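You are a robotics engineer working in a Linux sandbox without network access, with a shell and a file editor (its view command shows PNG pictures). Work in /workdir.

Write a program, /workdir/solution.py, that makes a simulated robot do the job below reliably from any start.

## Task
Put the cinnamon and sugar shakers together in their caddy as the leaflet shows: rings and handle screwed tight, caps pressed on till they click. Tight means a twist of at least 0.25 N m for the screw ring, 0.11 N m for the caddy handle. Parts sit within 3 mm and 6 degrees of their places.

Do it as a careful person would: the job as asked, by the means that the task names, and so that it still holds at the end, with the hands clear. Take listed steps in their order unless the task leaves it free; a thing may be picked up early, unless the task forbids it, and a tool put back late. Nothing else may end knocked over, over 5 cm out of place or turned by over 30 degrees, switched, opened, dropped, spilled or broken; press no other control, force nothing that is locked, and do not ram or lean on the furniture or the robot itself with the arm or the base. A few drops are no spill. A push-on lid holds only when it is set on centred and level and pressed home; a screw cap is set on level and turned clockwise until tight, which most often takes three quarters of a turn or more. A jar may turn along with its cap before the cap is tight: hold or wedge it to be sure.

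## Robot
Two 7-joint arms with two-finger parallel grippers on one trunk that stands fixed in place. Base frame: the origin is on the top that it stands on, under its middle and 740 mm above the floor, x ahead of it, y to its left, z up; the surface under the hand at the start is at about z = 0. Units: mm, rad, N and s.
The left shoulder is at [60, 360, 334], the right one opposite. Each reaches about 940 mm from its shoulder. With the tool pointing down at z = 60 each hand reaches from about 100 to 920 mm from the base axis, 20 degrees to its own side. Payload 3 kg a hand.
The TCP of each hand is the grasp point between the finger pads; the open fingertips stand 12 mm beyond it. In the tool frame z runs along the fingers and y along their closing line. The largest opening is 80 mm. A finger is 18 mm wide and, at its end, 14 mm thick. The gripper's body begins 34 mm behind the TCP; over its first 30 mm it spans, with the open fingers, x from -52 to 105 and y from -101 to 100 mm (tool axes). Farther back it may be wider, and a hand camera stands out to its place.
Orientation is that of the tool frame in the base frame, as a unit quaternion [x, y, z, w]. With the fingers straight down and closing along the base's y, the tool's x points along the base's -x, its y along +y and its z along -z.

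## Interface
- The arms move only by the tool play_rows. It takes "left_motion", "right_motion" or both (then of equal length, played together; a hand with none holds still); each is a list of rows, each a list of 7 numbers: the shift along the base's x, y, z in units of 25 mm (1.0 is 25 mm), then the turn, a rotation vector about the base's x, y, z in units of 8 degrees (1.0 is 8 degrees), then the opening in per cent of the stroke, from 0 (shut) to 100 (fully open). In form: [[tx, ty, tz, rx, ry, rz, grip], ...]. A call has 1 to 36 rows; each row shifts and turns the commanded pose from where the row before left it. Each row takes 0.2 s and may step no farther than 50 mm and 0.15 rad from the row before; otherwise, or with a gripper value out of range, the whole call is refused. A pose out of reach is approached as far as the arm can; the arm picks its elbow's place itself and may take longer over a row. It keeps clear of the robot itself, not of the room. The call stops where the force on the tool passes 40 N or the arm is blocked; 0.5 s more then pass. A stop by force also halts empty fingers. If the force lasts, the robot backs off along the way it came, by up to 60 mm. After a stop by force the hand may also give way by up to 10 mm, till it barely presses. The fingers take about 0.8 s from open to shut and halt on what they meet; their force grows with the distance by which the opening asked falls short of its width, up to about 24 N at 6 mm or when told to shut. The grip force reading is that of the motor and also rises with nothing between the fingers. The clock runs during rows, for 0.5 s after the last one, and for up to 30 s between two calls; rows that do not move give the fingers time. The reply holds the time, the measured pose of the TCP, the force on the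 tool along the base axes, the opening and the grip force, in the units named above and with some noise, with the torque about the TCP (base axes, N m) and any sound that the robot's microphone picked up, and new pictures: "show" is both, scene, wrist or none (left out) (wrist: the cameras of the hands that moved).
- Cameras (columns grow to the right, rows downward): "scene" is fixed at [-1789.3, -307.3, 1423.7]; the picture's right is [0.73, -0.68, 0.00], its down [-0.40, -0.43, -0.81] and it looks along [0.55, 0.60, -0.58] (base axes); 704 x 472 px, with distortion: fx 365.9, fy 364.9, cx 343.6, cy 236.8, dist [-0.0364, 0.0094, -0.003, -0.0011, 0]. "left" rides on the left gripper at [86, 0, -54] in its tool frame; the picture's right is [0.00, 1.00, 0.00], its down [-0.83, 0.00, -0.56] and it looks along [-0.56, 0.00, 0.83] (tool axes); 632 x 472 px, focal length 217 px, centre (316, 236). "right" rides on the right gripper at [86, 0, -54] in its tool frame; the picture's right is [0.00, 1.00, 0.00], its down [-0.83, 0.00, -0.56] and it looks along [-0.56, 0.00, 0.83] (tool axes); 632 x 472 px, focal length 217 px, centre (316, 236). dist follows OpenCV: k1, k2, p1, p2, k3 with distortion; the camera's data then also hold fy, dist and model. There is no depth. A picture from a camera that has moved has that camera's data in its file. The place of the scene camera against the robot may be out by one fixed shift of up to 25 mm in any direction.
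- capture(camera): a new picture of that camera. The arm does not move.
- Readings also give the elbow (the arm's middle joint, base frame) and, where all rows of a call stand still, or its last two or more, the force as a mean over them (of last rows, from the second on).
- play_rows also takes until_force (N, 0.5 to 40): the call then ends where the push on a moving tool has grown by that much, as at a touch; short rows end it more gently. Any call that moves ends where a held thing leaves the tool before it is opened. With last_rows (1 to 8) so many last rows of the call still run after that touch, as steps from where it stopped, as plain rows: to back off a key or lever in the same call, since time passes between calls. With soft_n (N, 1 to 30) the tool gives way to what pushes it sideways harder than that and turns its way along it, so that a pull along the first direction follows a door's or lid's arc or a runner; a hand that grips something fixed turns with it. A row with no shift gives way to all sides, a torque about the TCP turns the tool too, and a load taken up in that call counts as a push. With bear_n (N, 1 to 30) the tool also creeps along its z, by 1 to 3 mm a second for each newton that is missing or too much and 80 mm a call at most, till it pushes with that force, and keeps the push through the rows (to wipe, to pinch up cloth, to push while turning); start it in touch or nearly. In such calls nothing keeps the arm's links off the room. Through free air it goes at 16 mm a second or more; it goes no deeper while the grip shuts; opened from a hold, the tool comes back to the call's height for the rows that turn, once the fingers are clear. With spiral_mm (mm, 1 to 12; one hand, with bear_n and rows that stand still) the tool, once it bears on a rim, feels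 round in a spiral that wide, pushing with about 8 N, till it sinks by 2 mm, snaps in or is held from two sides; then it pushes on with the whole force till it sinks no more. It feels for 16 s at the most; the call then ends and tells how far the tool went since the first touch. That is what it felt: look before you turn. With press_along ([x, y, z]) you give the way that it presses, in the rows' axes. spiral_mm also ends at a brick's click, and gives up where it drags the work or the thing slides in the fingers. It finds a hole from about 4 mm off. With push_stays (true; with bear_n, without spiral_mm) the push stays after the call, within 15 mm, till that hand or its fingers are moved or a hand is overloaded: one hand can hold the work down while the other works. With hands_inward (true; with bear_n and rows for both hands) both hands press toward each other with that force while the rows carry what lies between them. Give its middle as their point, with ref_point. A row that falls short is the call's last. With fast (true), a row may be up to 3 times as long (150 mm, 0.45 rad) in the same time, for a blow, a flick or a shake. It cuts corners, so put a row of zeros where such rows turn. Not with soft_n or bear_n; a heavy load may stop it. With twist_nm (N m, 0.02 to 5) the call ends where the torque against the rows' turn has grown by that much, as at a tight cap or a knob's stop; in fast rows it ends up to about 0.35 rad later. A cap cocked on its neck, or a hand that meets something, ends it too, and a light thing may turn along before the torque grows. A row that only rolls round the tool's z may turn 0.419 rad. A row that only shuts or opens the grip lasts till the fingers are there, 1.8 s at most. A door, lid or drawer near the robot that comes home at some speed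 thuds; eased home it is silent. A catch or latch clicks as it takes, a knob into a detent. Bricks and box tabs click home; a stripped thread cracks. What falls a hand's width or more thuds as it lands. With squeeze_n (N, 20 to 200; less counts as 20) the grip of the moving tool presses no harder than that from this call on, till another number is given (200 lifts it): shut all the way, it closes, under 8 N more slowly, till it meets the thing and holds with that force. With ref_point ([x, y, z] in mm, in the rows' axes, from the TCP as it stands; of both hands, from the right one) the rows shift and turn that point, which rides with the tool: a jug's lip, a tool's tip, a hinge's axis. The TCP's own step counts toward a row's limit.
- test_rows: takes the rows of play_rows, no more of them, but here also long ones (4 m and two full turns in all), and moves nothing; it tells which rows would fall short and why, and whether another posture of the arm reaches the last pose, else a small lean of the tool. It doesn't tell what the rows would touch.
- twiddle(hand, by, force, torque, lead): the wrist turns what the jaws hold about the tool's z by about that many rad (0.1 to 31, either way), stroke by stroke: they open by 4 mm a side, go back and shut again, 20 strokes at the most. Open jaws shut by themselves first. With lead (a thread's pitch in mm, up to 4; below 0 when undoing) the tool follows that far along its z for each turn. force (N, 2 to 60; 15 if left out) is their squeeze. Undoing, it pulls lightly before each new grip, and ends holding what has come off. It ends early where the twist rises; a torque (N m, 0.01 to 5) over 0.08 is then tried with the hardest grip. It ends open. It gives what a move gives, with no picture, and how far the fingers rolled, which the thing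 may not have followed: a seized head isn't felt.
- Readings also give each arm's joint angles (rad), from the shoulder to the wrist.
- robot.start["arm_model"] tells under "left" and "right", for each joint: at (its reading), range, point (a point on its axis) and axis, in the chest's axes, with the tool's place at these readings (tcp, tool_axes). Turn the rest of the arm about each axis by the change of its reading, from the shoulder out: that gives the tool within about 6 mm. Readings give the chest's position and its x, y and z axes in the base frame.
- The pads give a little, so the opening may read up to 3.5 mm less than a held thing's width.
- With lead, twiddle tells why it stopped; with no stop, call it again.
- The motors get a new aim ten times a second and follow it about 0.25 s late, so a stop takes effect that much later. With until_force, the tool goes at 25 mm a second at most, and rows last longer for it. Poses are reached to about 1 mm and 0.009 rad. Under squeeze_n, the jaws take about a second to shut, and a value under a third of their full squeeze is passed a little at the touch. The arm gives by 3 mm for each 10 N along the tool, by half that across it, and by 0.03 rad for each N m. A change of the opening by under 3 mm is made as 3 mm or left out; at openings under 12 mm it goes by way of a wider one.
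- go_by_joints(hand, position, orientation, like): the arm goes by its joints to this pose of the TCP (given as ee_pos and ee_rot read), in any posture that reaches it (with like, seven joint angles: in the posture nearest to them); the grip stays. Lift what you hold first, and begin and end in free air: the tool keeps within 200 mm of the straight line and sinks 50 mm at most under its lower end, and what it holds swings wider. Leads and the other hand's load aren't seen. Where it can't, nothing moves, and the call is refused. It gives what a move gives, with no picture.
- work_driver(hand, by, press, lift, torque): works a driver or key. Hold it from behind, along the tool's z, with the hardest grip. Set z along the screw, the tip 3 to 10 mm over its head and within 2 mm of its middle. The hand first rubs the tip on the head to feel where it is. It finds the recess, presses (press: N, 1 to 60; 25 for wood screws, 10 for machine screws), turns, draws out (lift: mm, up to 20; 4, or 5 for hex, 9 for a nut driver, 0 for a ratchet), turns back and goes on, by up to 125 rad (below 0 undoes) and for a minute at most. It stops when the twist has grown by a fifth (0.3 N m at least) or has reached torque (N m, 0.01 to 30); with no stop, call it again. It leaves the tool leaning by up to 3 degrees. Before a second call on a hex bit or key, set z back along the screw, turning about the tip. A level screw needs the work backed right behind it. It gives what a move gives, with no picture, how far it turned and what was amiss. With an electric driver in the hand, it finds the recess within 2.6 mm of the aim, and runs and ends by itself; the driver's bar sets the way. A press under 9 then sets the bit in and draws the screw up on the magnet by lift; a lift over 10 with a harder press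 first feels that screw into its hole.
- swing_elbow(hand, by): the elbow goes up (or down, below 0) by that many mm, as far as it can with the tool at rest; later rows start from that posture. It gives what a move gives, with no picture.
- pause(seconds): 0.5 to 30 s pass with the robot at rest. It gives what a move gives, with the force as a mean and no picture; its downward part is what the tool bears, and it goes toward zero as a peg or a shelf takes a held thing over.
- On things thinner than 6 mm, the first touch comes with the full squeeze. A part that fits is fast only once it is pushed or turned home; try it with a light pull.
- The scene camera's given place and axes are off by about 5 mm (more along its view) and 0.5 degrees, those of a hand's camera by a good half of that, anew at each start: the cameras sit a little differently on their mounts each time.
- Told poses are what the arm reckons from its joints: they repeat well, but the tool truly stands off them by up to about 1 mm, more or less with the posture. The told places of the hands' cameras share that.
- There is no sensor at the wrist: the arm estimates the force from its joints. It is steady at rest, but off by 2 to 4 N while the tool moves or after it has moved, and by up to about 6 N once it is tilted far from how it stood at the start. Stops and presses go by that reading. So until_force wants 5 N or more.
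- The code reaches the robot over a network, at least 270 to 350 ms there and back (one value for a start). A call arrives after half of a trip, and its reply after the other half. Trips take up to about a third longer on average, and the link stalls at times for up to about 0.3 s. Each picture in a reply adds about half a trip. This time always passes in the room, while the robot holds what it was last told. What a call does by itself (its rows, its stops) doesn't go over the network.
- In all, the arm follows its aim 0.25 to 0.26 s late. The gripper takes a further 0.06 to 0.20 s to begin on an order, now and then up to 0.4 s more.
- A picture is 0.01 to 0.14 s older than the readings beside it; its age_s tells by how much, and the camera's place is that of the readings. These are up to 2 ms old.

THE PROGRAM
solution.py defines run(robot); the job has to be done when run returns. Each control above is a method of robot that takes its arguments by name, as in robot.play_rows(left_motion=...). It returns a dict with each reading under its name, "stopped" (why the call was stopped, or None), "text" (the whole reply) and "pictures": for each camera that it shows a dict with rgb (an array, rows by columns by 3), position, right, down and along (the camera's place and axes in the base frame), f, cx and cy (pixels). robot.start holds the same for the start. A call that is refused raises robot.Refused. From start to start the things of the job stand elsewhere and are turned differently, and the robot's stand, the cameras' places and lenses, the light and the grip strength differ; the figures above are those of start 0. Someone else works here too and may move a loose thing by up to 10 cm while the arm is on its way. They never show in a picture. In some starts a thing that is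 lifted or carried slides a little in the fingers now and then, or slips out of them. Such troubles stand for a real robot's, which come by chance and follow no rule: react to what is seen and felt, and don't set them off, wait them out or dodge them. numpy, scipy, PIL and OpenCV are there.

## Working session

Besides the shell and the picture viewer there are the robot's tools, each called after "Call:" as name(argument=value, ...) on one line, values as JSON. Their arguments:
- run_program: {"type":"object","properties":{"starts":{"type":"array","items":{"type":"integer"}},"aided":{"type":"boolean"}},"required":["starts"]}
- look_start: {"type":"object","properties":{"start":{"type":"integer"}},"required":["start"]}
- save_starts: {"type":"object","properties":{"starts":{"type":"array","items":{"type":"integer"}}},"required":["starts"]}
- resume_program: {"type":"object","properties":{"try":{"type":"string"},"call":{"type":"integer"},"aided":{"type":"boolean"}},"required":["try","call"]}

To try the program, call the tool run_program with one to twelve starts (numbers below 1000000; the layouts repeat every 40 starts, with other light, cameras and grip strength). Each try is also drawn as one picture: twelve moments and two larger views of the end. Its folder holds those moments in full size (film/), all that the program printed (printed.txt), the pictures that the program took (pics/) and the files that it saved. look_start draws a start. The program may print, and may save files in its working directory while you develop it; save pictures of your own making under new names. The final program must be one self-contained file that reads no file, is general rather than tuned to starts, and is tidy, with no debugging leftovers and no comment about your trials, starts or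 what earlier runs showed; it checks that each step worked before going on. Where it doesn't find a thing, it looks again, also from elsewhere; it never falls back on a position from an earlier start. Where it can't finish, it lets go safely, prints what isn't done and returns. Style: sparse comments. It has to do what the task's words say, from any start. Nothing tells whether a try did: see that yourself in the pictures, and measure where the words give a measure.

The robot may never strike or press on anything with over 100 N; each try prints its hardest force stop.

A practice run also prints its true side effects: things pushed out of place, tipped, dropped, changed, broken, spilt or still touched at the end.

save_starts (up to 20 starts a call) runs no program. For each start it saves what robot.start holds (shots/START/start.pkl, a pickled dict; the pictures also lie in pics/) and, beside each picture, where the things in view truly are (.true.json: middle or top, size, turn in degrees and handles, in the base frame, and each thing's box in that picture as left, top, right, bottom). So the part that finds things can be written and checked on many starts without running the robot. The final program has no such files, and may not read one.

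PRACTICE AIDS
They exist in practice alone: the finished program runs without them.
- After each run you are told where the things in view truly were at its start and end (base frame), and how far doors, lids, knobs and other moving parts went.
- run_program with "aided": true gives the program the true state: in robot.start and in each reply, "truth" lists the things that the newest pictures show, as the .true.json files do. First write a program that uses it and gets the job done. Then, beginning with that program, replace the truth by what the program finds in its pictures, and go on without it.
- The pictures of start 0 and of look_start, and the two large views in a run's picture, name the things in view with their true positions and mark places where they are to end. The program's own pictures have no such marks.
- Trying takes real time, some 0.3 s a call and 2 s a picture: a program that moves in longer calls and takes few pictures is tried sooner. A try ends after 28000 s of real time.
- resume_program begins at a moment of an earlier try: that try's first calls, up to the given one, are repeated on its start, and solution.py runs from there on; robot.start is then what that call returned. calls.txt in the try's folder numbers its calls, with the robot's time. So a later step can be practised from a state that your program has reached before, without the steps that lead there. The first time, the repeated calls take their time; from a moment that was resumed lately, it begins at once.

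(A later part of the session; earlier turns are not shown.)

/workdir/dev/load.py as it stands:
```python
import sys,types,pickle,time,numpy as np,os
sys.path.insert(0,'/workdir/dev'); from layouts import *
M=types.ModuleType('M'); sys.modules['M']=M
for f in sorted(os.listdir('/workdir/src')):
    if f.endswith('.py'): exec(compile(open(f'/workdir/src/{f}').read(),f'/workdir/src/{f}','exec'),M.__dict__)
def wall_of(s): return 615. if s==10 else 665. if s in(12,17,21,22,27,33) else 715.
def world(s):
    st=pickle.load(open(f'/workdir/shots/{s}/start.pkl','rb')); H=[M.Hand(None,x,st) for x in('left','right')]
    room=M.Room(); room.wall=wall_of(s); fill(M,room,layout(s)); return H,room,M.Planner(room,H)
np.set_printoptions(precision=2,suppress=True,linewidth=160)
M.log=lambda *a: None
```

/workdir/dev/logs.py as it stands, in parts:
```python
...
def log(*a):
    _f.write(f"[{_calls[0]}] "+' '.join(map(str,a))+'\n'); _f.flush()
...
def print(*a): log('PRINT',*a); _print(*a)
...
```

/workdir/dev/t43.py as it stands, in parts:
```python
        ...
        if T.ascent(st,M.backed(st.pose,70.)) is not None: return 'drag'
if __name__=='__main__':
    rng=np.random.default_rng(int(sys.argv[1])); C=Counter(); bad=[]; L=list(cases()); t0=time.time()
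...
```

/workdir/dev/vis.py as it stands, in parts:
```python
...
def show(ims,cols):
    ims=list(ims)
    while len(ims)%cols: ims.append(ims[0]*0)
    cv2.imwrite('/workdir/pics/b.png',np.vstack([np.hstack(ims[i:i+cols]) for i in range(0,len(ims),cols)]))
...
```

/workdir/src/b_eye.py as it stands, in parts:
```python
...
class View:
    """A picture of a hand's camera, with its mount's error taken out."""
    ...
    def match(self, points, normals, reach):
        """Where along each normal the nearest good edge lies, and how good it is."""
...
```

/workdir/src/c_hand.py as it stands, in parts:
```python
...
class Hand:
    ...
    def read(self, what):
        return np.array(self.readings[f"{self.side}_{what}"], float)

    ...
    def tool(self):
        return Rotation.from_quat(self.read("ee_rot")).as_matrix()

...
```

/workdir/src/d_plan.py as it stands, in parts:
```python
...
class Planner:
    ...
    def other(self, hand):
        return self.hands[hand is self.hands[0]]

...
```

View /workdir/pics/b.png

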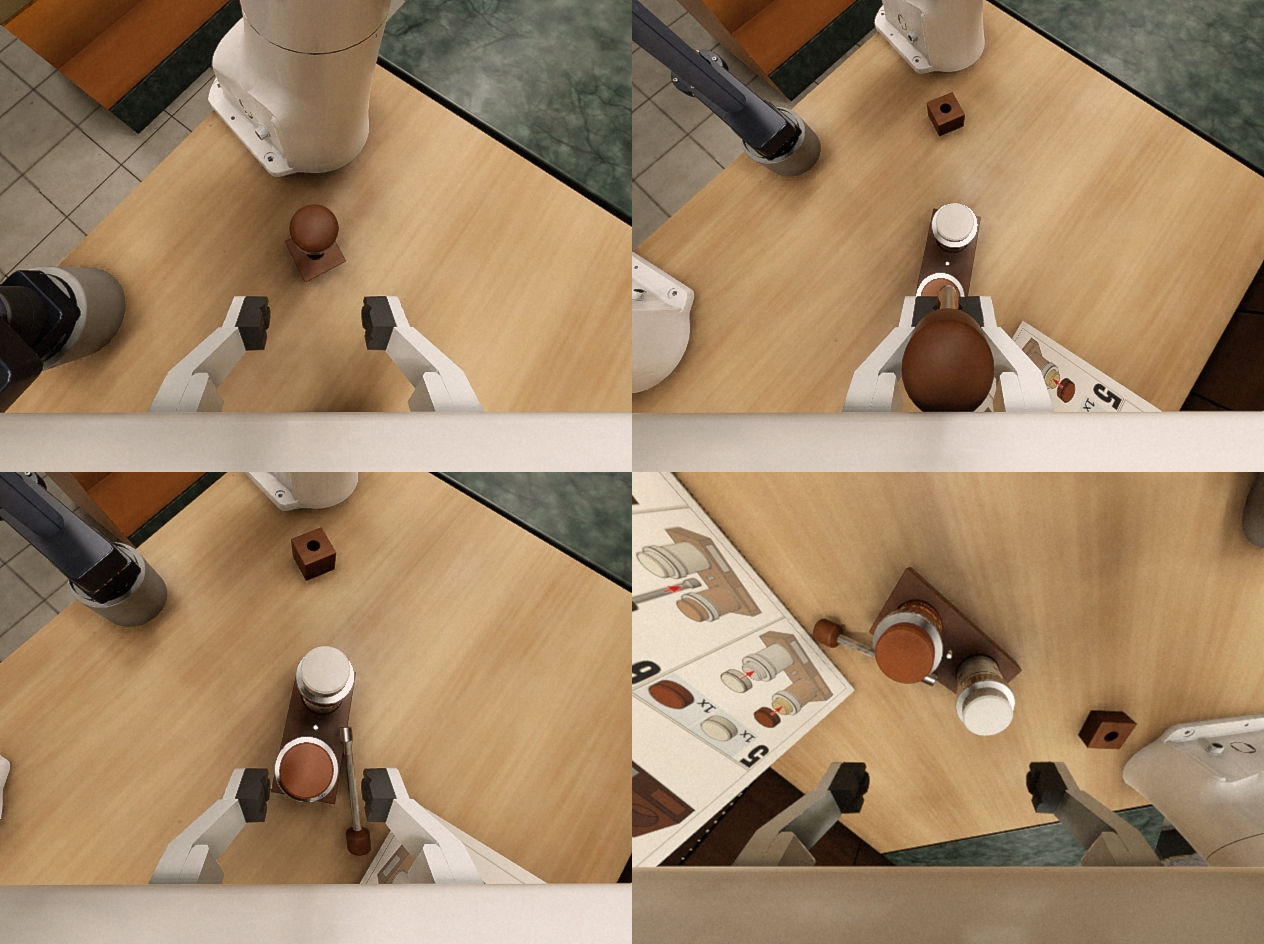

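```bash
cd /workdir && cat src/d_plan.py
```

```text
# ---------------------------------------------------------------- planning

YAW_STEP = rad(15)
MIDDLE = np.array([380., 0., 0.])
FINGER_POINTS = finger_points(0).size // 3
HOLD_HEIGHT, TURN_HEIGHT = 60., 96.
RIGHTING_TILTS = rad([0, -12, -22, -26, -28, 45, 48, 55])


def backed(pose, distance):
    """The pose drawn back along the fingers."""
    return moved(pose, -np.asarray(distance, float)[..., None] * axes(pose)[..., 2])


def raised(hand, pose, height):
    """Places at that height to go up to: toward easy reach, straight up, off the other arm, back along the fingers."""
    rise = max(0., height - pose[2])
    out = (pose[:3] - hand.arm.base) * [1, 1, 0]
    wrist = norm((out - 150 * axes(pose)[:, 2])[:2])
    easier = out / norm(out) * np.clip(np.clip(wrist, 360, 640) - wrist, -rise, rise)
    off = (pose[:3] - hand.arm.base * [1, -1, 1]) * [1, 1, 0]
    shifts = [easier, 0, off / norm(off) * min(rise, 150), heading(pose[3]) * rise * np.tan(np.clip(pose[4], -.8, .8))]
    return [moved(pose, rise * UP + shift) for shift in shifts]


def headroom(pose):
    """The height from which a hand at that tilt may go by its joints."""
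    return 335 + 45 * abs(pose[4])


def jaw_widths(part):
    """The opening of the jaws on the part and round it; an upturned sieve offers only its flange."""
    return (48., 65.) if part.kind is SIEVE and part.pitch > rad(150) else (part.kind.width, part.kind.opening)


@dataclass
class Load:
    """A part in the jaws: its foot and its axis in the tool's frame, and how it and the tool stood at the grip."""
    part: Thing
    foot: np.ndarray
    axis: np.ndarray
    origin: Thing
    taken: np.ndarray

    @classmethod
    def of(cls, part, pose):
        tool = axes(pose)
        return cls(part, (part.pos - pose[:3]) @ tool * [1, 0, 1], part.axis @ tool * [1, 0, 1], copy(part), pose.copy())

    def pose(self, foot, yaw, tilt):
        """The tool's pose at that yaw and tilt which puts the part's foot there."""
        pose = np.r_[foot, yaw, tilt]
        return moved(pose, -axes(pose) @ self.foot)

    def landed(self, pose):
        """The part as it comes to rest on the table, if it is let go with the tool at that pose."""
        x, y, z = axes(pose) @ self.axis
        yaw = np.arctan2(y, x) if self.origin.pitch else self.origin.yaw + pose[3] - self.taken[3]
        pitch = min(rad([0, *self.part.kind.rests]), key=lambda rest: abs(rest - np.arctan2(np.hypot(x, y), z)))
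        middle = pose[:3] + axes(pose) @ (self.foot + self.axis * self.part.kind.height / 2)
        return replace(self.part, yaw=yaw).laid(middle, pitch)

    def points(self):
        """Points on the part's skin in the tool's frame, and as many where it would be had it slid down."""
        skin = self.origin.outline()
        return np.vstack([skin, skin - self.part.kind.sag * UP]) @ axes(self.taken) + self.foot


@dataclass
class Stance:
    hand: Hand
    pose: np.ndarray
    q: np.ndarray
    cost: float = 0.

    def guess(self, poses):
        """Joint angles near to those for other poses."""
        arm, q = self.hand.arm, np.tile(self.q, (len(poses), 1))
        swing = arm.bearing(poses) - arm.bearing(self.pose)
        q[:, 0] += arm.sense * swing
        q[:, 6] += arm.sense * (swing - poses[:, 3] + self.pose[3])
        return q

    def gap(self, points):
        """Distance of each point from this arm and its open hand."""
        local = (points - self.pose[:3]) @ axes(self.pose)
        gap = ball_gap(points, self.hand.arm.balls(self.q[None])[0], Arm.RADII)
        fingers = [[[-9, -52, -8], [9, 52, 12]], [[-9, -66, -34], [9, 66, -8]]]
        for low, high in np.concatenate([HAND_BOXES, fingers]):
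            gap = np.minimum(gap, norm(np.maximum(0, np.maximum(low - local, local - high)), axis=-1))
        return gap


class Planner:
    def __init__(self, room, hands):
        self.room, self.hands = room, hands
        self.margin, self.short, self.step, self.tilts = 6., 0., YAW_STEP, rad([0, 15, 30, 45])
        self.parked = {}
        for hand in hands:
            side = np.sign(hand.arm.base[1])
            pose = np.array([430, 772 * side, 420, rad(48) * side, 0])
            self.parked[hand] = Stance(hand, pose, hand.arm.solve(pose[None])[0][0])

    def thorough(self, step=rad(5)):
        """A planner that searches more finely and goes closer to things."""
        planner = copy(self)
        planner.margin, planner.short, planner.step = 2.5, 5., step
        planner.tilts = rad([0, 8, -12, 15, -22, 22, 30, 38, 45, 60, 75])
        return planner

    def other(self, hand):
        return self.hands[hand is self.hands[0]]

    @staticmethod
    def gap_to_arm(hand, poses, q, opening, other):
        links = other.gap(hand.arm.balls(q)) - Arm.RADII
        return np.minimum(other.gap(placed(hand_points(opening), poses)).min(1), links.min(1))

    @staticmethod
    def gap_to_table(points):
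        """The fingers may all but touch the table."""
        return points[..., 2] + np.where(np.arange(points.shape[-2]) < FINGER_POINTS, 14, -2)

    def gap_to_shoulders(self, hand, points):
        """Distance from the space round the arms' bases that the robot keeps a hand out of."""
        bases = [(*h.arm.base[:2], 0, 0, 0, 94, 122, 0) for h in self.hands]
        base = self.other(hand).arm.base
        shoulder = base + np.array([[0, 0, 170], [0, 0, 330], [5, 8, 450], [65, -58, 342]]) * [1, np.sign(base[1]), 1]
        return np.minimum(prism_gap(points, bases), ball_gap(points, shoulder, np.array([92, 110, 112, 90])))

    def clearance(self, hand, poses, q, opening, skip=(), other=None):
        points, balls = placed(hand_points(opening), poses), hand.arm.balls(q)
        lower = balls[:, Arm.LOWER]
        links = np.min([self.room.gap(lower), self.gap_to_shoulders(hand, lower), lower[..., 2]], 0)
        gaps = [self.room.gap(points, skip), self.gap_to_shoulders(hand, points), self.gap_to_table(points),
                links - Arm.RADII[Arm.LOWER], ball_gap(points, balls[:, Arm.UPPER], Arm.RADII[Arm.UPPER])]
        room = np.hstack(gaps).min(1)
        return np.minimum(room, self.gap_to_arm(hand, poses, q, opening, other)) if other else room

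    def stances(self, hand, point, tilts, opening, skip=(), step=None, yaws=None, short=0., from_above=False):
        """The ways in which the hand can stand at the point (or short of it, on the side away from its camera) and come there."""
        arm, bearing = hand.arm, hand.arm.bearing(point)
        wrist = np.arange(rad(-225), rad(135), step or self.step) if yaws is None else \
            wrap(arm.sense * (bearing - yaws) + rad(45)) - rad(45)
        poses = np.array([[*point, bearing - arm.sense * w, tilt] for tilt in tilts for w in wrist])
        poses[:, :3] += short * heading(poses[:, 3])
        points = placed(hand_points(opening)[::3], poses)
        poses = poses[np.minimum(self.room.gap(points, skip), points[..., 2] + 14).min(1) > self.margin]
        if not len(poses):
            return []
        q, ok = arm.solve(poses)
        poses, q = poses[ok], q[ok]
        if not len(q):
            return []
        away = moved(poses, 70 * UP) if from_above else backed(poses, 70.)
        q_away, ok = arm.solve(away, q, steps=14)
        room = np.minimum(self.clearance(hand, poses, q, opening, skip),
                          self.clearance(hand, away, q_away, opening, skip))
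        slack = np.minimum(q - arm.low, arm.high - q)
        cost = (np.maximum(0, 18 - room) ** 2 / 30 + 8 * np.maximum(0, .5 - slack).sum(1) + 2 * np.maximum(0, 1.2 - slack[:, 6])
                + 6 * np.maximum(0, 1.2 - q[:, 3]) + np.abs(q[:, 2]) + .5 * np.abs(q[:, 4]))
        found = [Stance(hand, *row) for row in zip(poses, q, cost)]
        return [s for s, good in zip(found, ok & (room > self.margin)) if good]

    def is_clear(self, stance, goals, opening, margin=0., skip=(), other=None, load=None):
        """Whether the arm, in a posture like the stance's, can pass the goals; the margin holds between the ends."""
        hand, poses = stance.hand, np.vstack([goals[0], spaced(goals, 22., .2)])
        q, ok = hand.arm.solve(poses, stance.guess(poses), steps=25)
        if not ok.all():
            return False
        room = self.clearance(hand, poses, q, opening, skip, other)
        if load is not None:
            room = np.minimum(room, self.room.gap(placed(load, poses), skip).min(1))
        from_ends = np.minimum(*[norm(poses[:, :3] - end[:3], axis=1) for end in (goals[0], goals[-1])])
        return (room > np.maximum(self.margin / 2, np.minimum(margin, from_ends / 9))).all()

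    def ascent(self, stance, pose, skip=(), other=None):
        """A free place high over the pose, from which the arm may go by its joints."""
        for share in (1, .3) if pose[4] else (1,):
            for top in raised(stance.hand, pose * [1, 1, 1, 1, share], headroom(pose)):
                if self.is_clear(stance, [pose, top], 72., self.margin, skip, other):
                    return top
        return None

    def hops(self, hand, pose, q):
        """Clear ways to the pose by the joints, as poses with their joint angles, the most direct first."""
        arm = hand.arm
        for shares, height in [([], 0), *product(([.5], [0, .5], [0, .5, 1]), (400, 520))]:
            start, end = np.array([[arm.bearing(hand.pose), hand.q[6]], [arm.bearing(pose), q[6]]])
            vias = [np.r_[arm.base + 390 * heading(bearing) + height * UP, bearing - arm.sense * wrist, 0]
                    for bearing, wrist in start + np.outer(shares, end - start)]
            angles = [hand.q, *(arm.solve(via[None])[0][0] for via in vias), q]
            path = np.vstack([np.linspace(*leg, 12) for leg in zip(angles, angles[1:])])
            tcp, tool, _, _ = arm.forward(path)
            gaps = np.minimum(self.room.gap(hand_points(80.)[::2] @ tool.swapaxes(1, 2) + tcp[:, None]).min(1),
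                              (self.room.gap(arm.balls(path)) - Arm.RADII)[:, Arm.LOWER].min(1))
            if gaps.min() > min(35, gaps[0] - 4, gaps[-1] - 4) and (shares or abs(end - start)[0] < rad(75)):
                yield zip([*vias, pose], angles[1:])

    def skims(self, start, goal, part, load):
        """Ways from start to goal that rise only as far as things in the way demand, the lowest first."""
        body = np.vstack([load, hand_points(part.kind.width)[::2]])
        count = int(np.clip(max(norm((goal - start)[:3]) / 25, norm((goal - start)[3:]) / .2), 4, 28))
        shares, lifts = np.linspace(0, 1, count), np.arange(0, 240, 12.)
        across = heading(np.arctan2(*(goal - start)[1::-1]) + np.pi / 2)
        ways = []
        for bulge in (0, 45, -45, 100, -100):
            way = moved(np.linspace(start, goal, count), np.outer(bulge * np.sin(np.pi * shares), across))
            way[:, 2] = min(start[2], goal[2])
            points = placed(body, way)[:, None] + lifts[:, None, None] * UP
            from_ends = np.minimum(*[norm((way - end)[:, :2], axis=1) for end in (start, goal)])
            blocked = (np.minimum(self.room.gap(points, [part]), points[..., 2]).min(2)
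                       < np.clip(from_ends / 8, self.margin / 2 + 2, 15)[:, None])
            floor = way[:, 2] + np.where(blocked, lifts + 12, 0).max(1)
            floor[[0, -1]] = np.maximum(floor[[0, -1]], [start[2], goal[2]])
            apart = norm(way[:, None, :2] - way[:, :2], axis=-1)
            way[:, 2] = (floor - 1.2 * np.maximum(0, apart - 1.2 * np.diag(apart, 1).mean())).max(1)
            drop = placed(load, way)[..., 2].min(1)
            ways.append(((drop + 15 + part.kind.sag).mean() * (np.diag(apart, 1).sum() + 1), way))
        return [way for _, way in sorted(ways, key=first_item)]

    @staticmethod
    def arcs(hand, start, goal):
        """Ways from start to goal round the arm's base, ever higher."""
        arm = hand.arm
        for height in np.arange(start[2] + 20, 380, 40):
            for first, last in zip(raised(hand, start, height), raised(hand, goal, height)):
                way = np.linspace(first, last, 9)
                reach = np.linspace(*[norm((pose[:3] - arm.base)[:2]) for pose in (first, last)], 9)
                way[:, :2] = (arm.base + reach[:, None]
                              * heading(np.linspace(arm.bearing(first), arm.bearing(last), 9)))[:, :2]
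                way[1:, 2] = np.maximum(first[2], last[2] - np.maximum(0, norm((way - last)[1:, :2], axis=1) - 90))
                yield way

    def carry(self, take, start, goal, end, load):
        """The lowest free way from start to goal with the load in hand; it goes on to the end."""
        part, points = load.part, load.points()
        for way in chain(self.skims(start, goal, part, points), self.arcs(take.hand, start, goal)):
            if self.is_clear(take, [start, *way, goal, end], part.kind.width, 12, [part], load=points):
                return [start, *way, goal]
        return None

    def route(self, take, put, part, goal):
        """The way from one stance to a place near the other, from which the camera sees both part and seat."""
        load = Load.of(part, take.pose)
        skin = np.split(load.points(), 2)[0]
        if not goal.on and self.room.gap(placed(skin, put.pose), [part]).min() < 8:
            return None
        landed = load.landed(put.pose)
        if landed.pitch and not self.without([part]).can_right(landed):
            return None
        height = part.kind.entry + 30 if goal.on else part.lift
        for rise, back in ((0, 40), (0, 0), (25, 40), (75, 40), (75, 0))[3 * (part.kind is HANDLE):]:
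            above = moved(put.pose, (height + rise) * UP)
            hover = moved(above, back * bool(goal.on) * heading(put.pose[3]))
            if self.is_clear(put, [hover, above], part.kind.width, 8, [part], load=load.points()):
                return self.carry(take, moved(take.pose, part.lift * UP), hover, above, load)
        return None

    def can_right(self, part):
        """Whether a hand can come to a fallen part and stand it up on the spot."""
        return any(self.ascent(take, backed(take.pose, 70.)) is not None
                   for _, take, _ in islice(self.transfers(part, part.righted(part.middle)), 4))

    def tower(self, thing):
        """The thing and the round parts under it."""
        return [t for t in self.room.things.values() if t.kind.stack and (t is thing or thing.rests_on(t))]

    @staticmethod
    def grip_point(part, tilt):
        """Where the jaws take the part: on its axis, with the pads clear of the table, a flange or a knob."""
        kind, tips = part.kind, 2 + 12 * np.cos(tilt) + 9 * abs(np.sin(tilt))
        height = max(kind.grip, tips + 7.5 * (kind is SIEVE)) + 4 * (kind is JAR and tilt > rad(20))
        height -= 3.5 * (kind is HANDLE) * (1 if part.lying else min(1, abs(tilt) / rad(40)))
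        point = part.pos + part.axis * (min(22, kind.height) if part.pitch > rad(150) else height)
        return np.r_[point[:2], max(point[2], tips)]

    def takes(self, hand, part, tilt, way_round):
        """Stances that grip the part, across it if it is long or lies on its side."""
        point, yaws, short = self.grip_point(part, tilt), None, self.short * np.sign(tilt)
        if part.kind is CADDY:
            yaws, short = part.yaw + rad([90, 270]), 0.
        elif part.lying:
            point, yaws, short = point + self.short * UP, part.yaw + rad([90 + 90 * way_round]), 0.
        return self.stances(hand, point, [tilt], jaw_widths(part)[1], [part, *self.tower(part)], yaws=yaws, short=short)

    def puts(self, take, part, goal, way_round):
        """Stances that set the part down as the goal shows it, once it is taken so."""
        tilt = take.pose[4] + way_round * (part.pitch - goal.pitch)
        short, _, z, _, _ = Load.of(part, take.pose).pose(goal.pos * UP, 0., tilt)
        return self.stances(take.hand, np.r_[goal.pos[:2], z], [tilt], jaw_widths(part)[1],
                            [part, *(self.tower(goal.on) if goal.on else ())], short=short,
                            yaws=goal.yaw + rad([90, 270]) if part.kind is CADDY else None)

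    def transfers(self, part, goal):
        """Pairs of stances that take the part and set it down at the goal, the better ones of each sort first."""
        waiting, tilts = [], self.tilts if part.pitch == goal.pitch else RIGHTING_TILTS
        for tilt in tilts:
            for hand, way_round in product(self.hands, (1, -1) if part.pitch else (1,)):
                takes = self.takes(hand, part, tilt, way_round)
                puts = takes and self.puts(takes[0], part, goal, way_round)
                pairs = []
                for take in takes:
                    options = [(take.cost + put.cost + 9 * abs(tilt) + .5 * abs(put.q[6] - take.q[6]), take, put)
                               for put in puts if part.kind is not CADDY
                               or abs(np.sin(put.pose[3] - take.pose[3] - goal.yaw + part.yaw)) < .1]
                    pairs += sorted(options, key=first_item)[:1]
                pairs.sort(key=first_item)
                waiting += [(cost + rank, take, put) for rank, (cost, take, put) in enumerate(pairs[:6])]
            waiting.sort(key=first_item)
            while waiting and (tilt == tilts[-1] or waiting[0][0] < 9 * abs(tilt) + 3):
                yield waiting.pop(0)

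    def escapes(self, part):
        """Shifts by which the part can slide on the table, those that end where it is easy to take first."""
        rest, skin = self.without([part]), part.pos + part.outline()
        least, options = min(1., rest.room.gap(skin).min() - 1), []
        for turn, length in product(range(0, 360, 90 if part.lying else 30), (30, 65)):
            shift = length * heading(part.yaw + rad(turn))
            if rest.room.gap(skin + np.linspace(0, shift, 6)[:, None]).min() > least:
                there = replace(part, pos=part.pos + shift)
                easy = any(rest.takes(hand, there, tilt, way_round)
                           for tilt, hand, way_round in product(rad([0, 30]), self.hands, (1, -1)))
                options.append((norm(there.middle - MIDDLE) - 2 * rest.room.gap(there.middle) - 500 * easy, shift))
        return [shift for _, shift in sorted(options, key=first_item)]

    def nips(self, hand, part, opening):
        """Stances that only just get hold of a standing part."""
        if part.kind is CADDY:
            walls = part.pos + np.mgrid[-1:2:2, -1:2:2, 1:2].reshape(3, -1).T * [WELL_OFFSET, 32, CADDY.grip] @ part.frame.T
            return [stance for wall in walls for stance in self.stances(
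                hand, wall, rad([0, 15]), opening, [part], yaws=part.yaw + rad([0, 180]))]
        return [replace(stance, cost=stance.cost + 2 * short) for short in (10, 14, 18) for tilt in rad([30, 45, 60])
                for stance in self.stances(hand, self.grip_point(part, tilt), [tilt], opening, [part], short=short)]

    def pushes(self, hand, part, shift):
        """Stances with the shut fingertips behind a fallen part."""
        ahead, skin = shift / norm(shift), part.pos + part.outline()
        back = (part.middle + ahead * ((skin - part.middle) @ ahead).min()) * [1, 1, 0]
        for share, off in product((.1, .45, .7), (14, 22)):
            point = back - off * ahead + (12 + share * skin[:, 2].max()) * UP
            yield from self.stances(hand, point, rad([0, 20, -20, 40, 55]), 0., step=rad(20))

    def drags(self, part):
        """Ways to slide a part out of a tight corner: a stance, the pose to go on to, and the opening to come with."""
        opening = 0. if part.lying else 30. if part.kind is CADDY else jaw_widths(part)[1]
        nips = [stance for hand in self.hands for stance in self.nips(hand, part, opening)] if opening else []
        for shift in self.escapes(part)[:8]:
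            stances = nips if opening else [stance for hand in self.hands for stance in self.pushes(hand, part, shift)]
            for stance in sorted(stances, key=lambda s: s.cost + s.pose[2] / 10)[::3][:6]:
                end = moved(stance.pose, shift * (1 + 8 * part.lying / norm(shift)) + UP)
                if self.is_clear(stance, [stance.pose, end, backed(end, 70.)], opening, skip=[part]):
                    yield stance, end, opening

    @staticmethod
    def windows(stances, count, step=YAW_STEP):
        """Runs of so many neighbouring stances, each listed clockwise."""
        stances = sorted(stances, key=lambda s: -s.pose[3])
        runs = [stances[i:i + count] for i in range(len(stances) - count + 1)]
        return [run for run in runs if run[0].pose[3] - run[-1].pose[3] < (count - .5) * step]

    def sweeps(self, ring, tower):
        """Runs of upright stances for turning the ring, the wide and easy ones first."""
        runs = []
        for hand in self.hands:
            stances = self.stances(hand, np.r_[ring.pos[:2], RING.seat + 12], [0], RING.opening, tower)
            runs += [run for count in (5, 7, 9, 11, 13) for run in self.windows(stances, count)]
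        runs.sort(key=lambda run: max(s.cost for s in run) + 30 / len(run))
        while runs:
            if self.ascent(runs[0][0], backed(runs[0][0].pose, 70.)) is not None:
                yield runs[0]
            runs = [run for run in runs if run[0] is not runs[0][0]]

    def duets(self, jar, skip):
        """A stance that holds the jar from the side with a run of stances that turn its ring, best first."""
        found, foot, step = [], jar.pos * [1, 1, 0], YAW_STEP / 2
        for holder in self.hands:
            turner = self.other(holder)
            holds = self.stances(holder, foot + UP * HOLD_HEIGHT, rad([83, 76, 68]), 72., skip, step,
                                 short=6., from_above=True)
            turns = holds and self.stances(turner, foot + UP * TURN_HEIGHT, rad([-45, -35, -27, 45, 60]), 68.,
                                           skip, step)
            for hold in sorted(holds, key=lambda s: s.cost)[:30]:
                facing = [s for s in turns if np.sign(s.pose[4]) * np.cos(s.pose[3] - hold.pose[3]) < -.7]
                if len(facing) < 3:
                    continue
                gaps = self.gap_to_arm(turner, np.array([s.pose for s in facing]), np.array([s.q for s in facing]),
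                                       68., hold)
                free = [Stance(turner, s.pose, s.q, s.cost + max(0, 13 - gap) ** 2 / 12)
                        for s, gap in zip(facing, gaps) if gap > 5]
                runs = [run for tilt in {s.pose[4] for s in free}
                        for run in self.windows([s for s in free if s.pose[4] == tilt], 3, step)]
                if runs:
                    run = min(runs, key=lambda run: max(s.cost for s in run))
                    found.append((hold.cost + max(s.cost for s in run), hold, run))
        for cost, hold, run in sorted(found, key=first_item):
            if (self.ascent(hold, moved(hold.pose, 70 * UP)) is not None
                    and self.ascent(run[0], backed(run[0].pose, 70.), skip, hold) is not None):
                yield cost, hold, run

    def imagine(self, things):
        planner = copy(self)
        planner.room = copy(self.room)
        planner.room.things = {t.name: t for t in things}
        return planner

    def without(self, things):
        return self.imagine(t for t in self.room.things.values() if t not in things)

    def loose(self):
        return [t for t in self.room.things.values() if t.kind.stack and t.kind is not HANDLE and t.on is None]

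    def in_way(self, points, but=None):
        return [t for t in self.loose() if t is not but and prism_gap(points, t.prisms()).min() < self.margin + 3]

    def station_cost(self, caddy):
        """How hard both rings would be to tighten with the caddy standing so."""
        things = [caddy] + [t for t in self.room.things.values() if t.kind in (HANDLE, HOLDER)]
        towers = []
        for side in (-1, 1):
            well = caddy.pos + side * WELL_OFFSET * heading(caddy.yaw)
            towers.append([Thing(f"{side} {n}", kind, well + UP * foot)
                           for n, (kind, foot) in enumerate(((JAR, JAR.seat), (SIEVE, SIEVE.seat), (RING, RING_HOME)))])
        planner, worst = self.imagine(things + towers[0] + towers[1]), 0.
        for tower in towers:
            duets = list(islice(planner.duets(tower[0], tower), 2))
            if len(duets) < 2 or not any(planner.sweeps(tower[2], tower)):
                return np.inf
            worst = max(worst, duets[1][0])
        return worst

    def stations(self, caddy):
        """Places for the caddy that leave both hands room, with the parts that lie in the way."""
        loose = self.loose()
        firm = self.without([caddy, *loose])
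        handle = self.room.things["handle"].pos
        trials, ranks = [], []
        for x, y, yaw in np.mgrid[260:430:20, -340:350:20, 0:180:20].reshape(3, -1).T:
            trial = Thing("caddy", CADDY, np.array([x, y, 0.]), rad(yaw))
            rim = trial.pos + trial.outline()
            if firm.room.gap(rim).min() < 25:
                continue
            gaps = prism_gap(np.array([t.pos for t in loose]), trial.prisms())
            in_way = [t for t, gap in zip(loose, gaps) if gap < (58 if t.kind is JAR else 44)]
            trials.append((trial, in_way))
            ranks.append(5 * len(in_way) + max(0, 340 - x) / 20 + abs(y) / 90 + 2 * abs(np.cos(trial.yaw))
                         + max(0, 260 - norm(trial.pos - handle)) / 20
                         + max(0, 90 - prism_gap(rim, self.room.leaflets).min()) / 25)
        ranks, found = np.array(ranks), []
        places = np.array([[*t.pos[:2], 60 * np.cos(2 * t.yaw), 60 * np.sin(2 * t.yaw)] for t, _ in trials])
        for count in range(70):
            best = ranks.argmin()
            trial, in_way = trials[best]
            cost = self.station_cost(trial) + 3 * len(in_way) + max(0, abs(trial.pos[1]) - 120) / 25
            ranks += np.maximum(0, 1 - norm(places - places[best], axis=1) / 70) * (3 if cost > 30 else 1)
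            ranks[best] = np.inf
            if np.isfinite(cost):
                found.append((cost, trial, in_way))
            if found and min(f[0] for f in found) < 7 + count / 5:
                break
        return [f[1:] for f in sorted(found, key=first_item)]

    def free_spots(self, part, avoid):
        """Places on the table where the part can be set aside, away from the points to avoid."""
        feet = np.mgrid[150:520:15., -450:560:15., 0:1].reshape(3, -1).T
        radius = norm((part.pos + part.outline() - part.middle)[:, :2], axis=1).max()
        gap = self.room.gap(feet + UP, [part])
        if len(avoid):
            gap = np.minimum(gap, ball_gap(feet, avoid * [1, 1, 0], 10.))
        easy = np.abs([norm(feet - hand.arm.base, axis=1) - 520 for hand in self.hands])
        rank = (np.maximum(0, 75 - gap + radius) + np.maximum(0, easy - 170).sum(0) / 8
                + np.maximum(0, 150 - self.room.gap(feet + 140 * UP, [part])) / 6 + norm(feet - part.pos, axis=1) / 30)
        rank[gap < radius + 14] = np.inf
        spots = []
        while len(spots) < 8 and np.isfinite(rank.min()):
            spots.append(feet[rank.argmin()])
            rank[norm(feet - spots[-1], axis=1) < 50] = np.inf
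        return spots
```

```bash
cd /workdir && cat > dev/t53.py <<'EOF'
import re,glob,collections
rows=[];other=collections.defaultdict(list)
for p in sorted(glob.glob('/workdir/runs/0[34]*_start*/log.txt')):
    L=open(p).read().splitlines(); tilt=None
    for i,l in enumerate(L):
        m=re.match(r'\[(\d+)\] DELIVER (.*?) (left|right):.* t(-?\d+)',l)
        if not m: continue
        nm=m[2]; 
        for j in range(i+1,min(i+14,len(L))):
            k=re.match(r'\[\d+\] (true|OFF) '+nm+r' \[(.*?)\] err \[(.*?)\] tilt (\d+)',L[j])
            if k:
                e=list(map(float,k[3].split())); 
                ld=next((x.split('load '+nm)[1] for x in L[i:j] if 'load '+nm in x),'')
                if nm=='handle':
                    T=[]
                    for x in L[j+1:]:
                        if 'pinpoint?' in x: break
                        t=re.search(r'\] touch \[(.*)\]',x)
                        if t: T.append(round(float(t[1].split()[2]),1))
                    print(p.split('/')[-2],'t',m[4],'tilt',k[4],'err',e,'load',ld,'touch',T[:9])
                elif int(k[4])>1 and int(k[4])<40 or 1.6<e[2]<20: other[nm.split()[-1]].append((int(m[4]),int(k[4]),e[2]))
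                break
for k,v in other.items(): print(k,v)
EOF
python dev/t53.py; sed -n 150,300p src/a_base.py
```

```text
030_start0 t 30 tilt 2 err [0.2, -0.1, -0.5] load  0.47 [ 0.   -0.01] touch [7.8, 7.8, 7.8, 7.7, 7.8, 7.7, -0.1]
033_start0 t 30 tilt 22 err [5.0, -12.5, -0.0] load  0.24 [-0.01 -0.  ] touch [-5.7]
033_start3 t 0 tilt 0 err [0.1, -0.2, -0.2] load  0.68 [-0.02 -0.04] touch [0.3]
035_start120 t 30 tilt 2 err [-0.4, -0.4, -0.6] load  0.3 [-0.  0.] touch [7.6, 7.6, 7.9, 7.7, 7.9, 8.0, 7.8, 0.1]
035_start121 t 45 tilt 2 err [0.5, 0.5, -3.3] load  0.0 [0. 0.] touch [5.0, 5.0, 7.9, 0.2]
035_start122 t 0 tilt 0 err [0.1, 0.5, 0.1] load  0.62 [-0.01  0.  ] touch [8.3, 8.2, 0.5]
035_start124 t 0 tilt 0 err [0.2, -0.2, -0.0] load  0.6 [0.01 0.07] touch [8.2, 8.2, 8.0, 8.2, 7.9, 8.2, 7.9, 8.2, 8.1]
035_start125 t 0 tilt 0 err [-0.3, 0.1, 0.1] load  0.46 [-0.    0.02] touch [0.3]
035_start127 t 0 tilt 0 err [-0.8, 0.7, -0.7] load  0.66 [0.02 0.07] touch [-0.3]
035_start128 t 45 tilt 1 err [0.5, 0.0, -43.3] load  0.47 [ -1.  -40.5] touch [-4.9]
037_start128 t -86 tilt 1 err [-0.7, -0.5, 0.9] load  0.66 [-0.97 -0.04] touch [0.6]
037_start128 t -86 tilt 1 err [-0.7, -0.2, 0.3] load  0.68 [-0.55  0.04] touch [-0.3]
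037_start128 t 74 tilt 1 err [-1.3, 0.5, 0.2] load  0.53 [-0.02 -0.96] touch [-0.1]
037_start128 t 74 tilt 1 err [-1.4, 1.1, 0.1] load  0.82 [-0.    0.05] touch [0.2]
037_start128 t 74 tilt 1 err [-1.6, 1.1, -0.4] load  0.82 [-0.02 -0.48] touch [-0.1]
037_start128 t 60 tilt 1 err [-0.5, -0.8, -5.0] load  0.41 [ 0.04 -0.02] touch [2.6]
037_start128 t 78 tilt 0 err [-0.5, -0.4, 0.1] load  0.75 [-0.47 -0.02] touch [0.2]
037_start128 t 78 tilt 1 err [-0.1, 0.6, -1.5] load  0.75 [ 0.   -0.98] touch [-0.1]
037_start128 t 100 tilt 0 err [-0.2, 1.2, 1.5] load  0.53 [-1.01  1.1 ] touch [0.2]
037_start128 t 100 tilt 0 err [0.3, -0.5, 0.5] load  0.58 [-0.01  1.14] touch [0.9]
038_start128 t -86 tilt 1 err [-1.5, -0.2, 1.0] load  0.41 [0.01 0.49] touch [8.7, 8.7, 8.0, 7.9, 7.9, 8.2, 8.0, 7.9, 7.9]
038_start128 t -86 tilt 1 err [-1.4, -0.3, 1.7] load  0.5 [-0.03  1.05] touch [9.5, 9.5, 8.2, 8.0, 7.7, 7.9, 8.0, 7.9, 7.8]
042_start131 t 30 tilt 3 err [-0.4, 1.4, 0.5] load  0.33 [-0.  0.] touch [7.3, 7.3, 8.0, 7.9, 8.2, 8.0, 8.0, -0.1]
042_start133 t 0 tilt 0 err [-0.2, -0.8, -0.1] load  0.66 [-0.01 -0.03] touch [0.1]
042_start138 t 0 tilt 0 err [0.6, -0.1, 0.7] load  0.59 [0.01 1.06] touch [8.8, 8.7, 8.0, 0.3]
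042_start139 t 0 tilt 0 err [-0.7, 0.1, -0.5] load  0.54 [-0.02  0.45] touch [7.8, 7.8, 7.9, 0.0]
042_start140 t 15 tilt 0 err [0.3, 0.3, 0.8] load  0.64 [0.02 0.53] touch [8.5, 8.4, 8.2, 8.0, 8.0, 7.9, 7.7, 7.9, 7.6]
042_start140 t 0 tilt 1 err [1.2, 0.7, -0.8] load  0.64 [ 0.01 -0.44] touch [8.0, 7.9, 7.9, 7.9, 8.0, 7.9, 7.7, 7.9, 7.6]
045_start166 t 0 tilt 0 err [-0.1, -0.2, -1.2] load  0.63 [-0.01 -0.49] touch [1.5]
045_start170 t 45 tilt 1 err [0.6, -0.2, -0.7] load  0.15 [ 0.52 -8.49] touch [4.2, 4.2, -0.2]
045_start172 t 0 tilt 0 err [0.2, -0.7, 0.3] load  0.56 [-0.02 -0.06] touch [4.9, 4.9, 5.3, 5.6, 5.4, 5.7, 5.3, 5.4, -0.4]
045_start174 t 30 tilt 3 err [-0.8, -0.4, -0.4] load  0.25 [0.01 0.5 ] touch [3.9, 3.9, 5.7, 5.5, 5.6, 5.7, 5.7, 5.6, -0.1]
045_start175 t 0 tilt 0 err [-0.6, -0.4, -1.1] load  0.57 [-0.02 -0.55] touch [1.1]
045_start176 t 0 tilt 0 err [-0.2, 0.4, -0.5] load  0.49 [ 0.02 -0.93] touch [1.2]
045_start177 t 45 tilt 1 err [0.4, -0.5, -0.5] load  0.61 [0.53 0.01] touch [0.7]
045_start183 t 0 tilt 0 err [0.2, -0.2, 0.7] load  0.61 [-0.01  0.47] touch [-1.3]
046_start184 t 15 tilt 0 err [0.6, -0.6, 0.3] load  0.45 [0.02 0.03] touch [0.6]
046_start185 t 30 tilt 1 err [1.1, -0.6, 0.3] load  0.27 [-0. -0.] touch [0.7]
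046_start186 t 0 tilt 0 err [0.1, -0.1, -1.2] load  0.49 [ 0.01 -0.97] touch [1.7]
046_start188 t 30 tilt 0 err [0.4, 0.8, 0.5] load  0.47 [0.5  0.99] touch [1.4]
046_start189 t 0 tilt 0 err [-0.7, -0.3, -0.3] load  0.55 [-0.01  0.01] touch [0.5]
046_start190 t 0 tilt 0 err [0.7, 0.3, 0.3] load  0.62 [0.01 0.59] touch [1.2]
046_start191 t 0 tilt 0 err [-0.8, -1.3, 0.1] load  0.55 [-0.01 -0.05] touch [8.6, 8.6, 7.1, 6.8, 0.0]
046_start192 t 0 tilt 0 err [-1.0, -1.1, -0.2] load  0.53 [-0.03  0.43] touch [8.1, 8.1, 7.0, 7.0, 6.8, 7.0, -0.1]
046_start193 t 30 tilt 1 err [-0.5, 0.3, 0.4] load  0.36 [-0.54 -0.54] touch [8.5, 8.5, 7.0, 0.1]
047_start166 t 15 tilt 0 err [-1.3, 0.4, 0.3] load  0.51 [-0.03 -0.05] touch [1.1]
047_start181 t 45 tilt 0 err [0.2, -0.9, 0.1] load  0.0 [0. 0.] touch [8.1, 8.1, 6.9, 7.1, 7.1, 6.8, 0.3]
047_start182 t 30 tilt 1 err [0.2, 0.1, -0.3] load  0.32 [-0.  0.] touch [8.1, 0.4]
047_start191 t 0 tilt 0 err [-0.8, -1.3, 0.3] load  0.61 [-0.02 -0.03] touch [9.1, 9.1, 6.6, 6.8, 6.8, 0.2]
047_start195 t 15 tilt 0 err [-0.2, -0.1, 0.1] load  0.5 [-0.  0.] touch [1.4]
047_start196 t 45 tilt 1 err [0.4, 0.2, -0.4] load  0.0 [0.01 0.  ] touch [7.9, 0.2]
047_start197 t 0 tilt 0 err [0.4, -0.1, 0.8] load  0.62 [-0.02  0.96] touch [1.3]
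047_start198 t 45 tilt 5 err [-0.1, -0.9, 2.0] load  0.0 [0. 0.] touch [10.1, 10.1, 7.1, 7.2, 7.1, 0.1]
047_start199 t 45 tilt 1 err [0.4, -0.6, 0.4] load  0.0 [  0.98 -12.5 ] touch [8.5, 8.5, 7.0, 6.9, 6.9, 6.9, 6.9, 6.9, 6.8]
ring [(15, 3, 1.7), (0, 180, 15.0)]
sieve [(30, 2, -0.3)]
shaker [(0, 1, 2.0)]
cap [(30, 2, 3.5), (0, 2, 2.4)]
        return self if self.on is None else self.on.base

    @property
    def lying(self):
        return bool(0 < self.pitch < np.pi)

    @property
    def lift(self):
        """How far it has to rise before it may move sideways."""
        return 14 + self.kind.sag + (0 if self.on is None else 25 if self.on.kind is HOLDER else self.kind.entry)

    def laid(self, point, pitch):
        """A copy that rests on the table at that pitch, with its middle over the point."""
        thing = Thing(self.name, self.kind, 0 * UP, self.yaw, pitch)
        thing.pos = np.r_[(point - thing.middle)[:2], -thing.outline()[:, 2].min()]
        return thing

    def righted(self, point):
        """A copy over the point that is as near to upright as one turn of the wrist gets it."""
        return self.laid(point, max(0., self.pitch - RIGHTING))

    def prisms(self):
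        """Rows of x, y, yaw, half length, half width, rounding, top, taper."""
        rows, axis = [], self.axis
        up, out = abs(axis[2]), np.hypot(*axis[:2])
        for radius, low, high in self.kind.stack:
            (x, y, z), half = self.pos + axis * (low + high) / 2, (high - low) / 2
            rows.append((x, y, self.yaw, half * out, radius * (1 - up), radius * up, z + half * up + radius * out, 0))
        if self.kind.block:
            rows.append((*self.pos[:2], self.yaw, *self.kind.block[:2], 0, self.kind.block[2], 0))
        if self.kind is CADDY:
            rows.append((*self.pos[:2], 0, 0, 0, 3, STUD_TOP, 0))
        return rows

    def outline(self):
        """Points on its skin, from its foot, in the base's axes."""
        if self.kind.block:
            return np.mgrid[-1:1:13j, -1:1:7j, 0:1:2j].reshape(3, -1).T * self.kind.block @ self.frame.T
        return np.vstack([circle(radius, z, 12) for radius, low, high in self.kind.stack
                          for z in np.linspace(low, high, int(high - low) // 25 + 2)]) @ self.frame.T

    def edges(self, eye):
        """Points and tangents of its sharp edges and of its contours as seen from the eye, in its own frame."""
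        points, tangents = ([part] for part in sharp_edges(self.kind, self.lying))
        x, y, _ = (eye - self.pos) @ self.frame
        for radius, low, high in self.kind.stack:
            if np.hypot(x, y) > 1.5 * radius:
                for side in np.array([-1, 1]) * np.arccos(radius / np.hypot(x, y)):
                    points.append(radius * heading(np.arctan2(y, x) + side) + np.outer(np.arange(low + 3, high - 2, 4), UP))
                    tangents.append(0 * points[-1] + UP)
        points, tangents = np.vstack(points), np.vstack(tangents)
        if self.kind is HANDLE and not self.pitch:
            sharp = (points[:, 2] < 140) | ((points[:, :2] * ([x, y] - points[:, :2])).sum(1) < 0)
            return points[sharp], tangents[sharp]
        return points, tangents

    def hides(self, points, eye):
        """Which of the points it hides from the eye."""
        start, ray = (points - self.pos) @ self.frame, (eye - points) @ self.frame + 1e-9
        hidden = np.zeros(len(points), bool)
        for radius, low, high in self.kind.stack:
            enter, leave = np.sort((np.array([[low + .3], [high - .3]]) - start[:, 2]) / ray[:, 2], axis=0).clip(0, 1)
            nearest = np.clip(-(start * ray)[:, :2].sum(1) / (ray ** 2)[:, :2].sum(1), enter, leave)
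            hidden |= (leave > enter) & (norm((start + nearest[:, None] * ray)[:, :2], axis=1) < radius - .3)
        if self.kind.block:
            high = np.array(self.kind.block) - .3
            enter, leave = np.sort([(high * [-1, -1, 0] - start) / ray, (high - start) / ray], axis=0).clip(0, 1)
            hidden |= leave.min(1) > enter.max(1)
        return hidden

    def rests_on(self, other):
        return self.on is not None and (self.on is other or self.on.rests_on(other))


def prism_gap(points, prisms):
    gap = np.full(points.shape[:-1], np.inf, np.float32)
    px, py, pz = np.moveaxis(points.astype(np.float32), -1, 0)
    for x, y, yaw, length, width, rounding, top, taper in np.float32(prisms):
        cos, sin = np.cos(yaw), np.sin(yaw)
        u = np.abs((px - x) * cos + (py - y) * sin) - length + taper * np.minimum(pz, top)
        v = np.abs((py - y) * cos - (px - x) * sin) - width
        side = np.hypot(np.maximum(u, 0), np.maximum(v, 0)) + np.minimum(np.maximum(u, v), 0) - rounding
        above = pz - top
        gap = np.minimum(gap, np.hypot(np.maximum(side, 0), np.maximum(above, 0))
                         + np.minimum(np.maximum(side, above), 0))
    return gap


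class Room:
    """What the hands have to keep clear of."""
    CORNER, SHAPE, CELL = np.array([-60., -800., 0.]), (360, 900), 2.
    CHART = CORNER + CELL * np.moveaxis(np.indices((*SHAPE, 1))[..., 0], 0, -1)
    CLUTTER_EDGE, CLUTTER_TOP = 14, 42

    def __init__(self):
        self.things = {}
        self.wall = 610.
        self.stand = [(0, 0, 0, 0, 0, 50, 100, 0), (5, 0, 0, 75, 26, 0, 130, 0), (-5, 0, 0, 0, 0, 24, 900, 0)]
        for y in (-360, 360):
            self.stand += [(60, y, 0, 0, 0, 74, 50, 0), (60, y, 0, 0, 0, 62, 390, 0), (-10, y, 0, 80, 95, 0, 70, 0)]
        self.leaflets, self.sheets = [], []
        self.clutter = np.full(self.SHAPE, 1e3)

    @property
    def fixed(self):
        """The wall ahead, the side wall as near as it may be, the robot's stand and the leaflets."""
        return [(self.wall + 200, 0, 0, 200, 2000, 0, 2000, 0), (0, -1090, 0, 2000, 200, 0, 2000, 0),
                *self.stand, *self.leaflets]

    @classmethod
    def window(cls, point, radius):
        """The part of the chart round a point."""
        middle = ((point - cls.CORNER)[:2] / cls.CELL).clip(0, cls.SHAPE).astype(int)
        return tuple(slice(max(0, at - int(radius / cls.CELL)), at + int(radius / cls.CELL)) for at in middle)

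    def add_leaflet(self, foot, yaw):
        x, y, _ = foot + 137 * heading(yaw)
        self.leaflets.append((x, y, yaw, 139, 212, 0, 267, .51))
        corners = np.array([[depth, side, z] for depth, z in ((0, 0), (137, 265), (274, 0)) for side in (-210, 210)])
        self.sheets.append(foot + corners @ spin(UP, yaw).T)

    def mark_clutter(self, bare):
        """Whatever is neither bare table nor known is kept clear of as well, as a heap that is low at its edge."""
        unknown = (bare < .25) & (prism_gap(self.CHART, self.fixed) > 45)
        unknown = cv2.morphologyEx(np.uint8(unknown), cv2.MORPH_OPEN, np.ones((4, 4), np.uint8))
        outside, inside = (cv2.distanceTransform(part, cv2.DIST_L2, 5) for part in (1 - unknown, unknown))
        self.clutter = self.CELL * (outside - inside)

    def gap(self, points, skip=()):
        """Distance of each point from the nearest obstacle, the table aside."""
        prisms = [row for t in self.things.values() if t not in skip for row in t.prisms()]
        cell = np.clip(((points - self.CORNER)[..., :2] / self.CELL + .5).astype(int), 0, np.array(self.SHAPE) - 1)
        beside = self.clutter[cell[..., 0], cell[..., 1]]
        above = points[..., 2] - np.clip(-beside, self.CLUTTER_EDGE, self.CLUTTER_TOP)
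        clutter = np.hypot(np.maximum(beside, 0), np.maximum(above, 0))
        return np.minimum(prism_gap(points, self.fixed + prisms), clutter)


# ---------------------------------------------------------------- the robot's shape

HAND_BOXES = np.array([
    [[-21, -103, -100], [21, 103, -34]], [[-33, -38, -112], [33, 38, -75]],
    [[-55, -17, -82], [-20, 17, -43]], [[75, -14, -80], [109, 14, -47]],
    [[25, -14, -100], [80, 14, -68]], [[-25, -95, -160], [25, 95, -112]]], float)


def finger_points(opening):
    z = np.array([12, 4, -4, -12, -20, -28.])
    outer = np.interp(z, [-25, 0, 12], [30, 16, 14])
    one = np.vstack([np.c_[x + 0 * z, opening / 2 + share * outer, z] for x in (-9, 9) for share in (0, .5, 1)])
    return np.stack([one, one * [1, -1, 1]])
```

```bash
cd /workdir/dev && cat > t54.py <<'EOF'
from vis import *
import sys,os
out=[]
for p in sorted(glob.glob('/workdir/runs/04[2-7]*_start*/room.pkl')):
    n=os.path.basename(os.path.dirname(p))
    P=pickle.load(open(f'/workdir/runs/{n}/log.pkl','rb')); rm=pickle.load(open(p,'rb'))
    for q in P:
        if q['name']=='inspect handle': out.append((n,q,rm['mounts']))
pickle.dump(out,open('/workdir/dev/handle_views.pkl','wb')); print(len(out))
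EOF
python t54.py; cat > t55.py <<'EOF'
from vis import *
H=pickle.load(open('/workdir/dev/handle_views.pkl','rb'))
def mk(n,q,m):
    h=NS(side=q['hand'],mount=m[q['hand']=='right'],tcp=q['pose'][0],tool=q['pose'][1],opening=q['opening'])
    q['pic']['rgb']=cv2.imdecode(q['pic']['jpg'],1) if q['pic'].get('jpg') is not None else q['pic']['rgb']
    v=M.View(q['pic'],h); return v,h,round(np.degrees(np.arccos(-h.tool[2,2])))
if __name__=='__main__':
    V=sorted([(mk(*x),x[0]) for x in H],key=lambda x:x[0][2]); ims=[]
    V=V[:4]+[x for x in V if x[0][2]>5]
    for (v,h,t),n in V:
        im=cv2.resize(np.ascontiguousarray(v.rgb[170:370,266:366,::-1]),None,fx=2.2,fy=2.2,interpolation=cv2.INTER_CUBIC)
        cv2.putText(im,f'{n[-3:]} t{t}',(3,15),0,.55,(0,255,0),2); ims.append(im)
    show(ims,7)
EOF
python t55.py
```

```text
32
```

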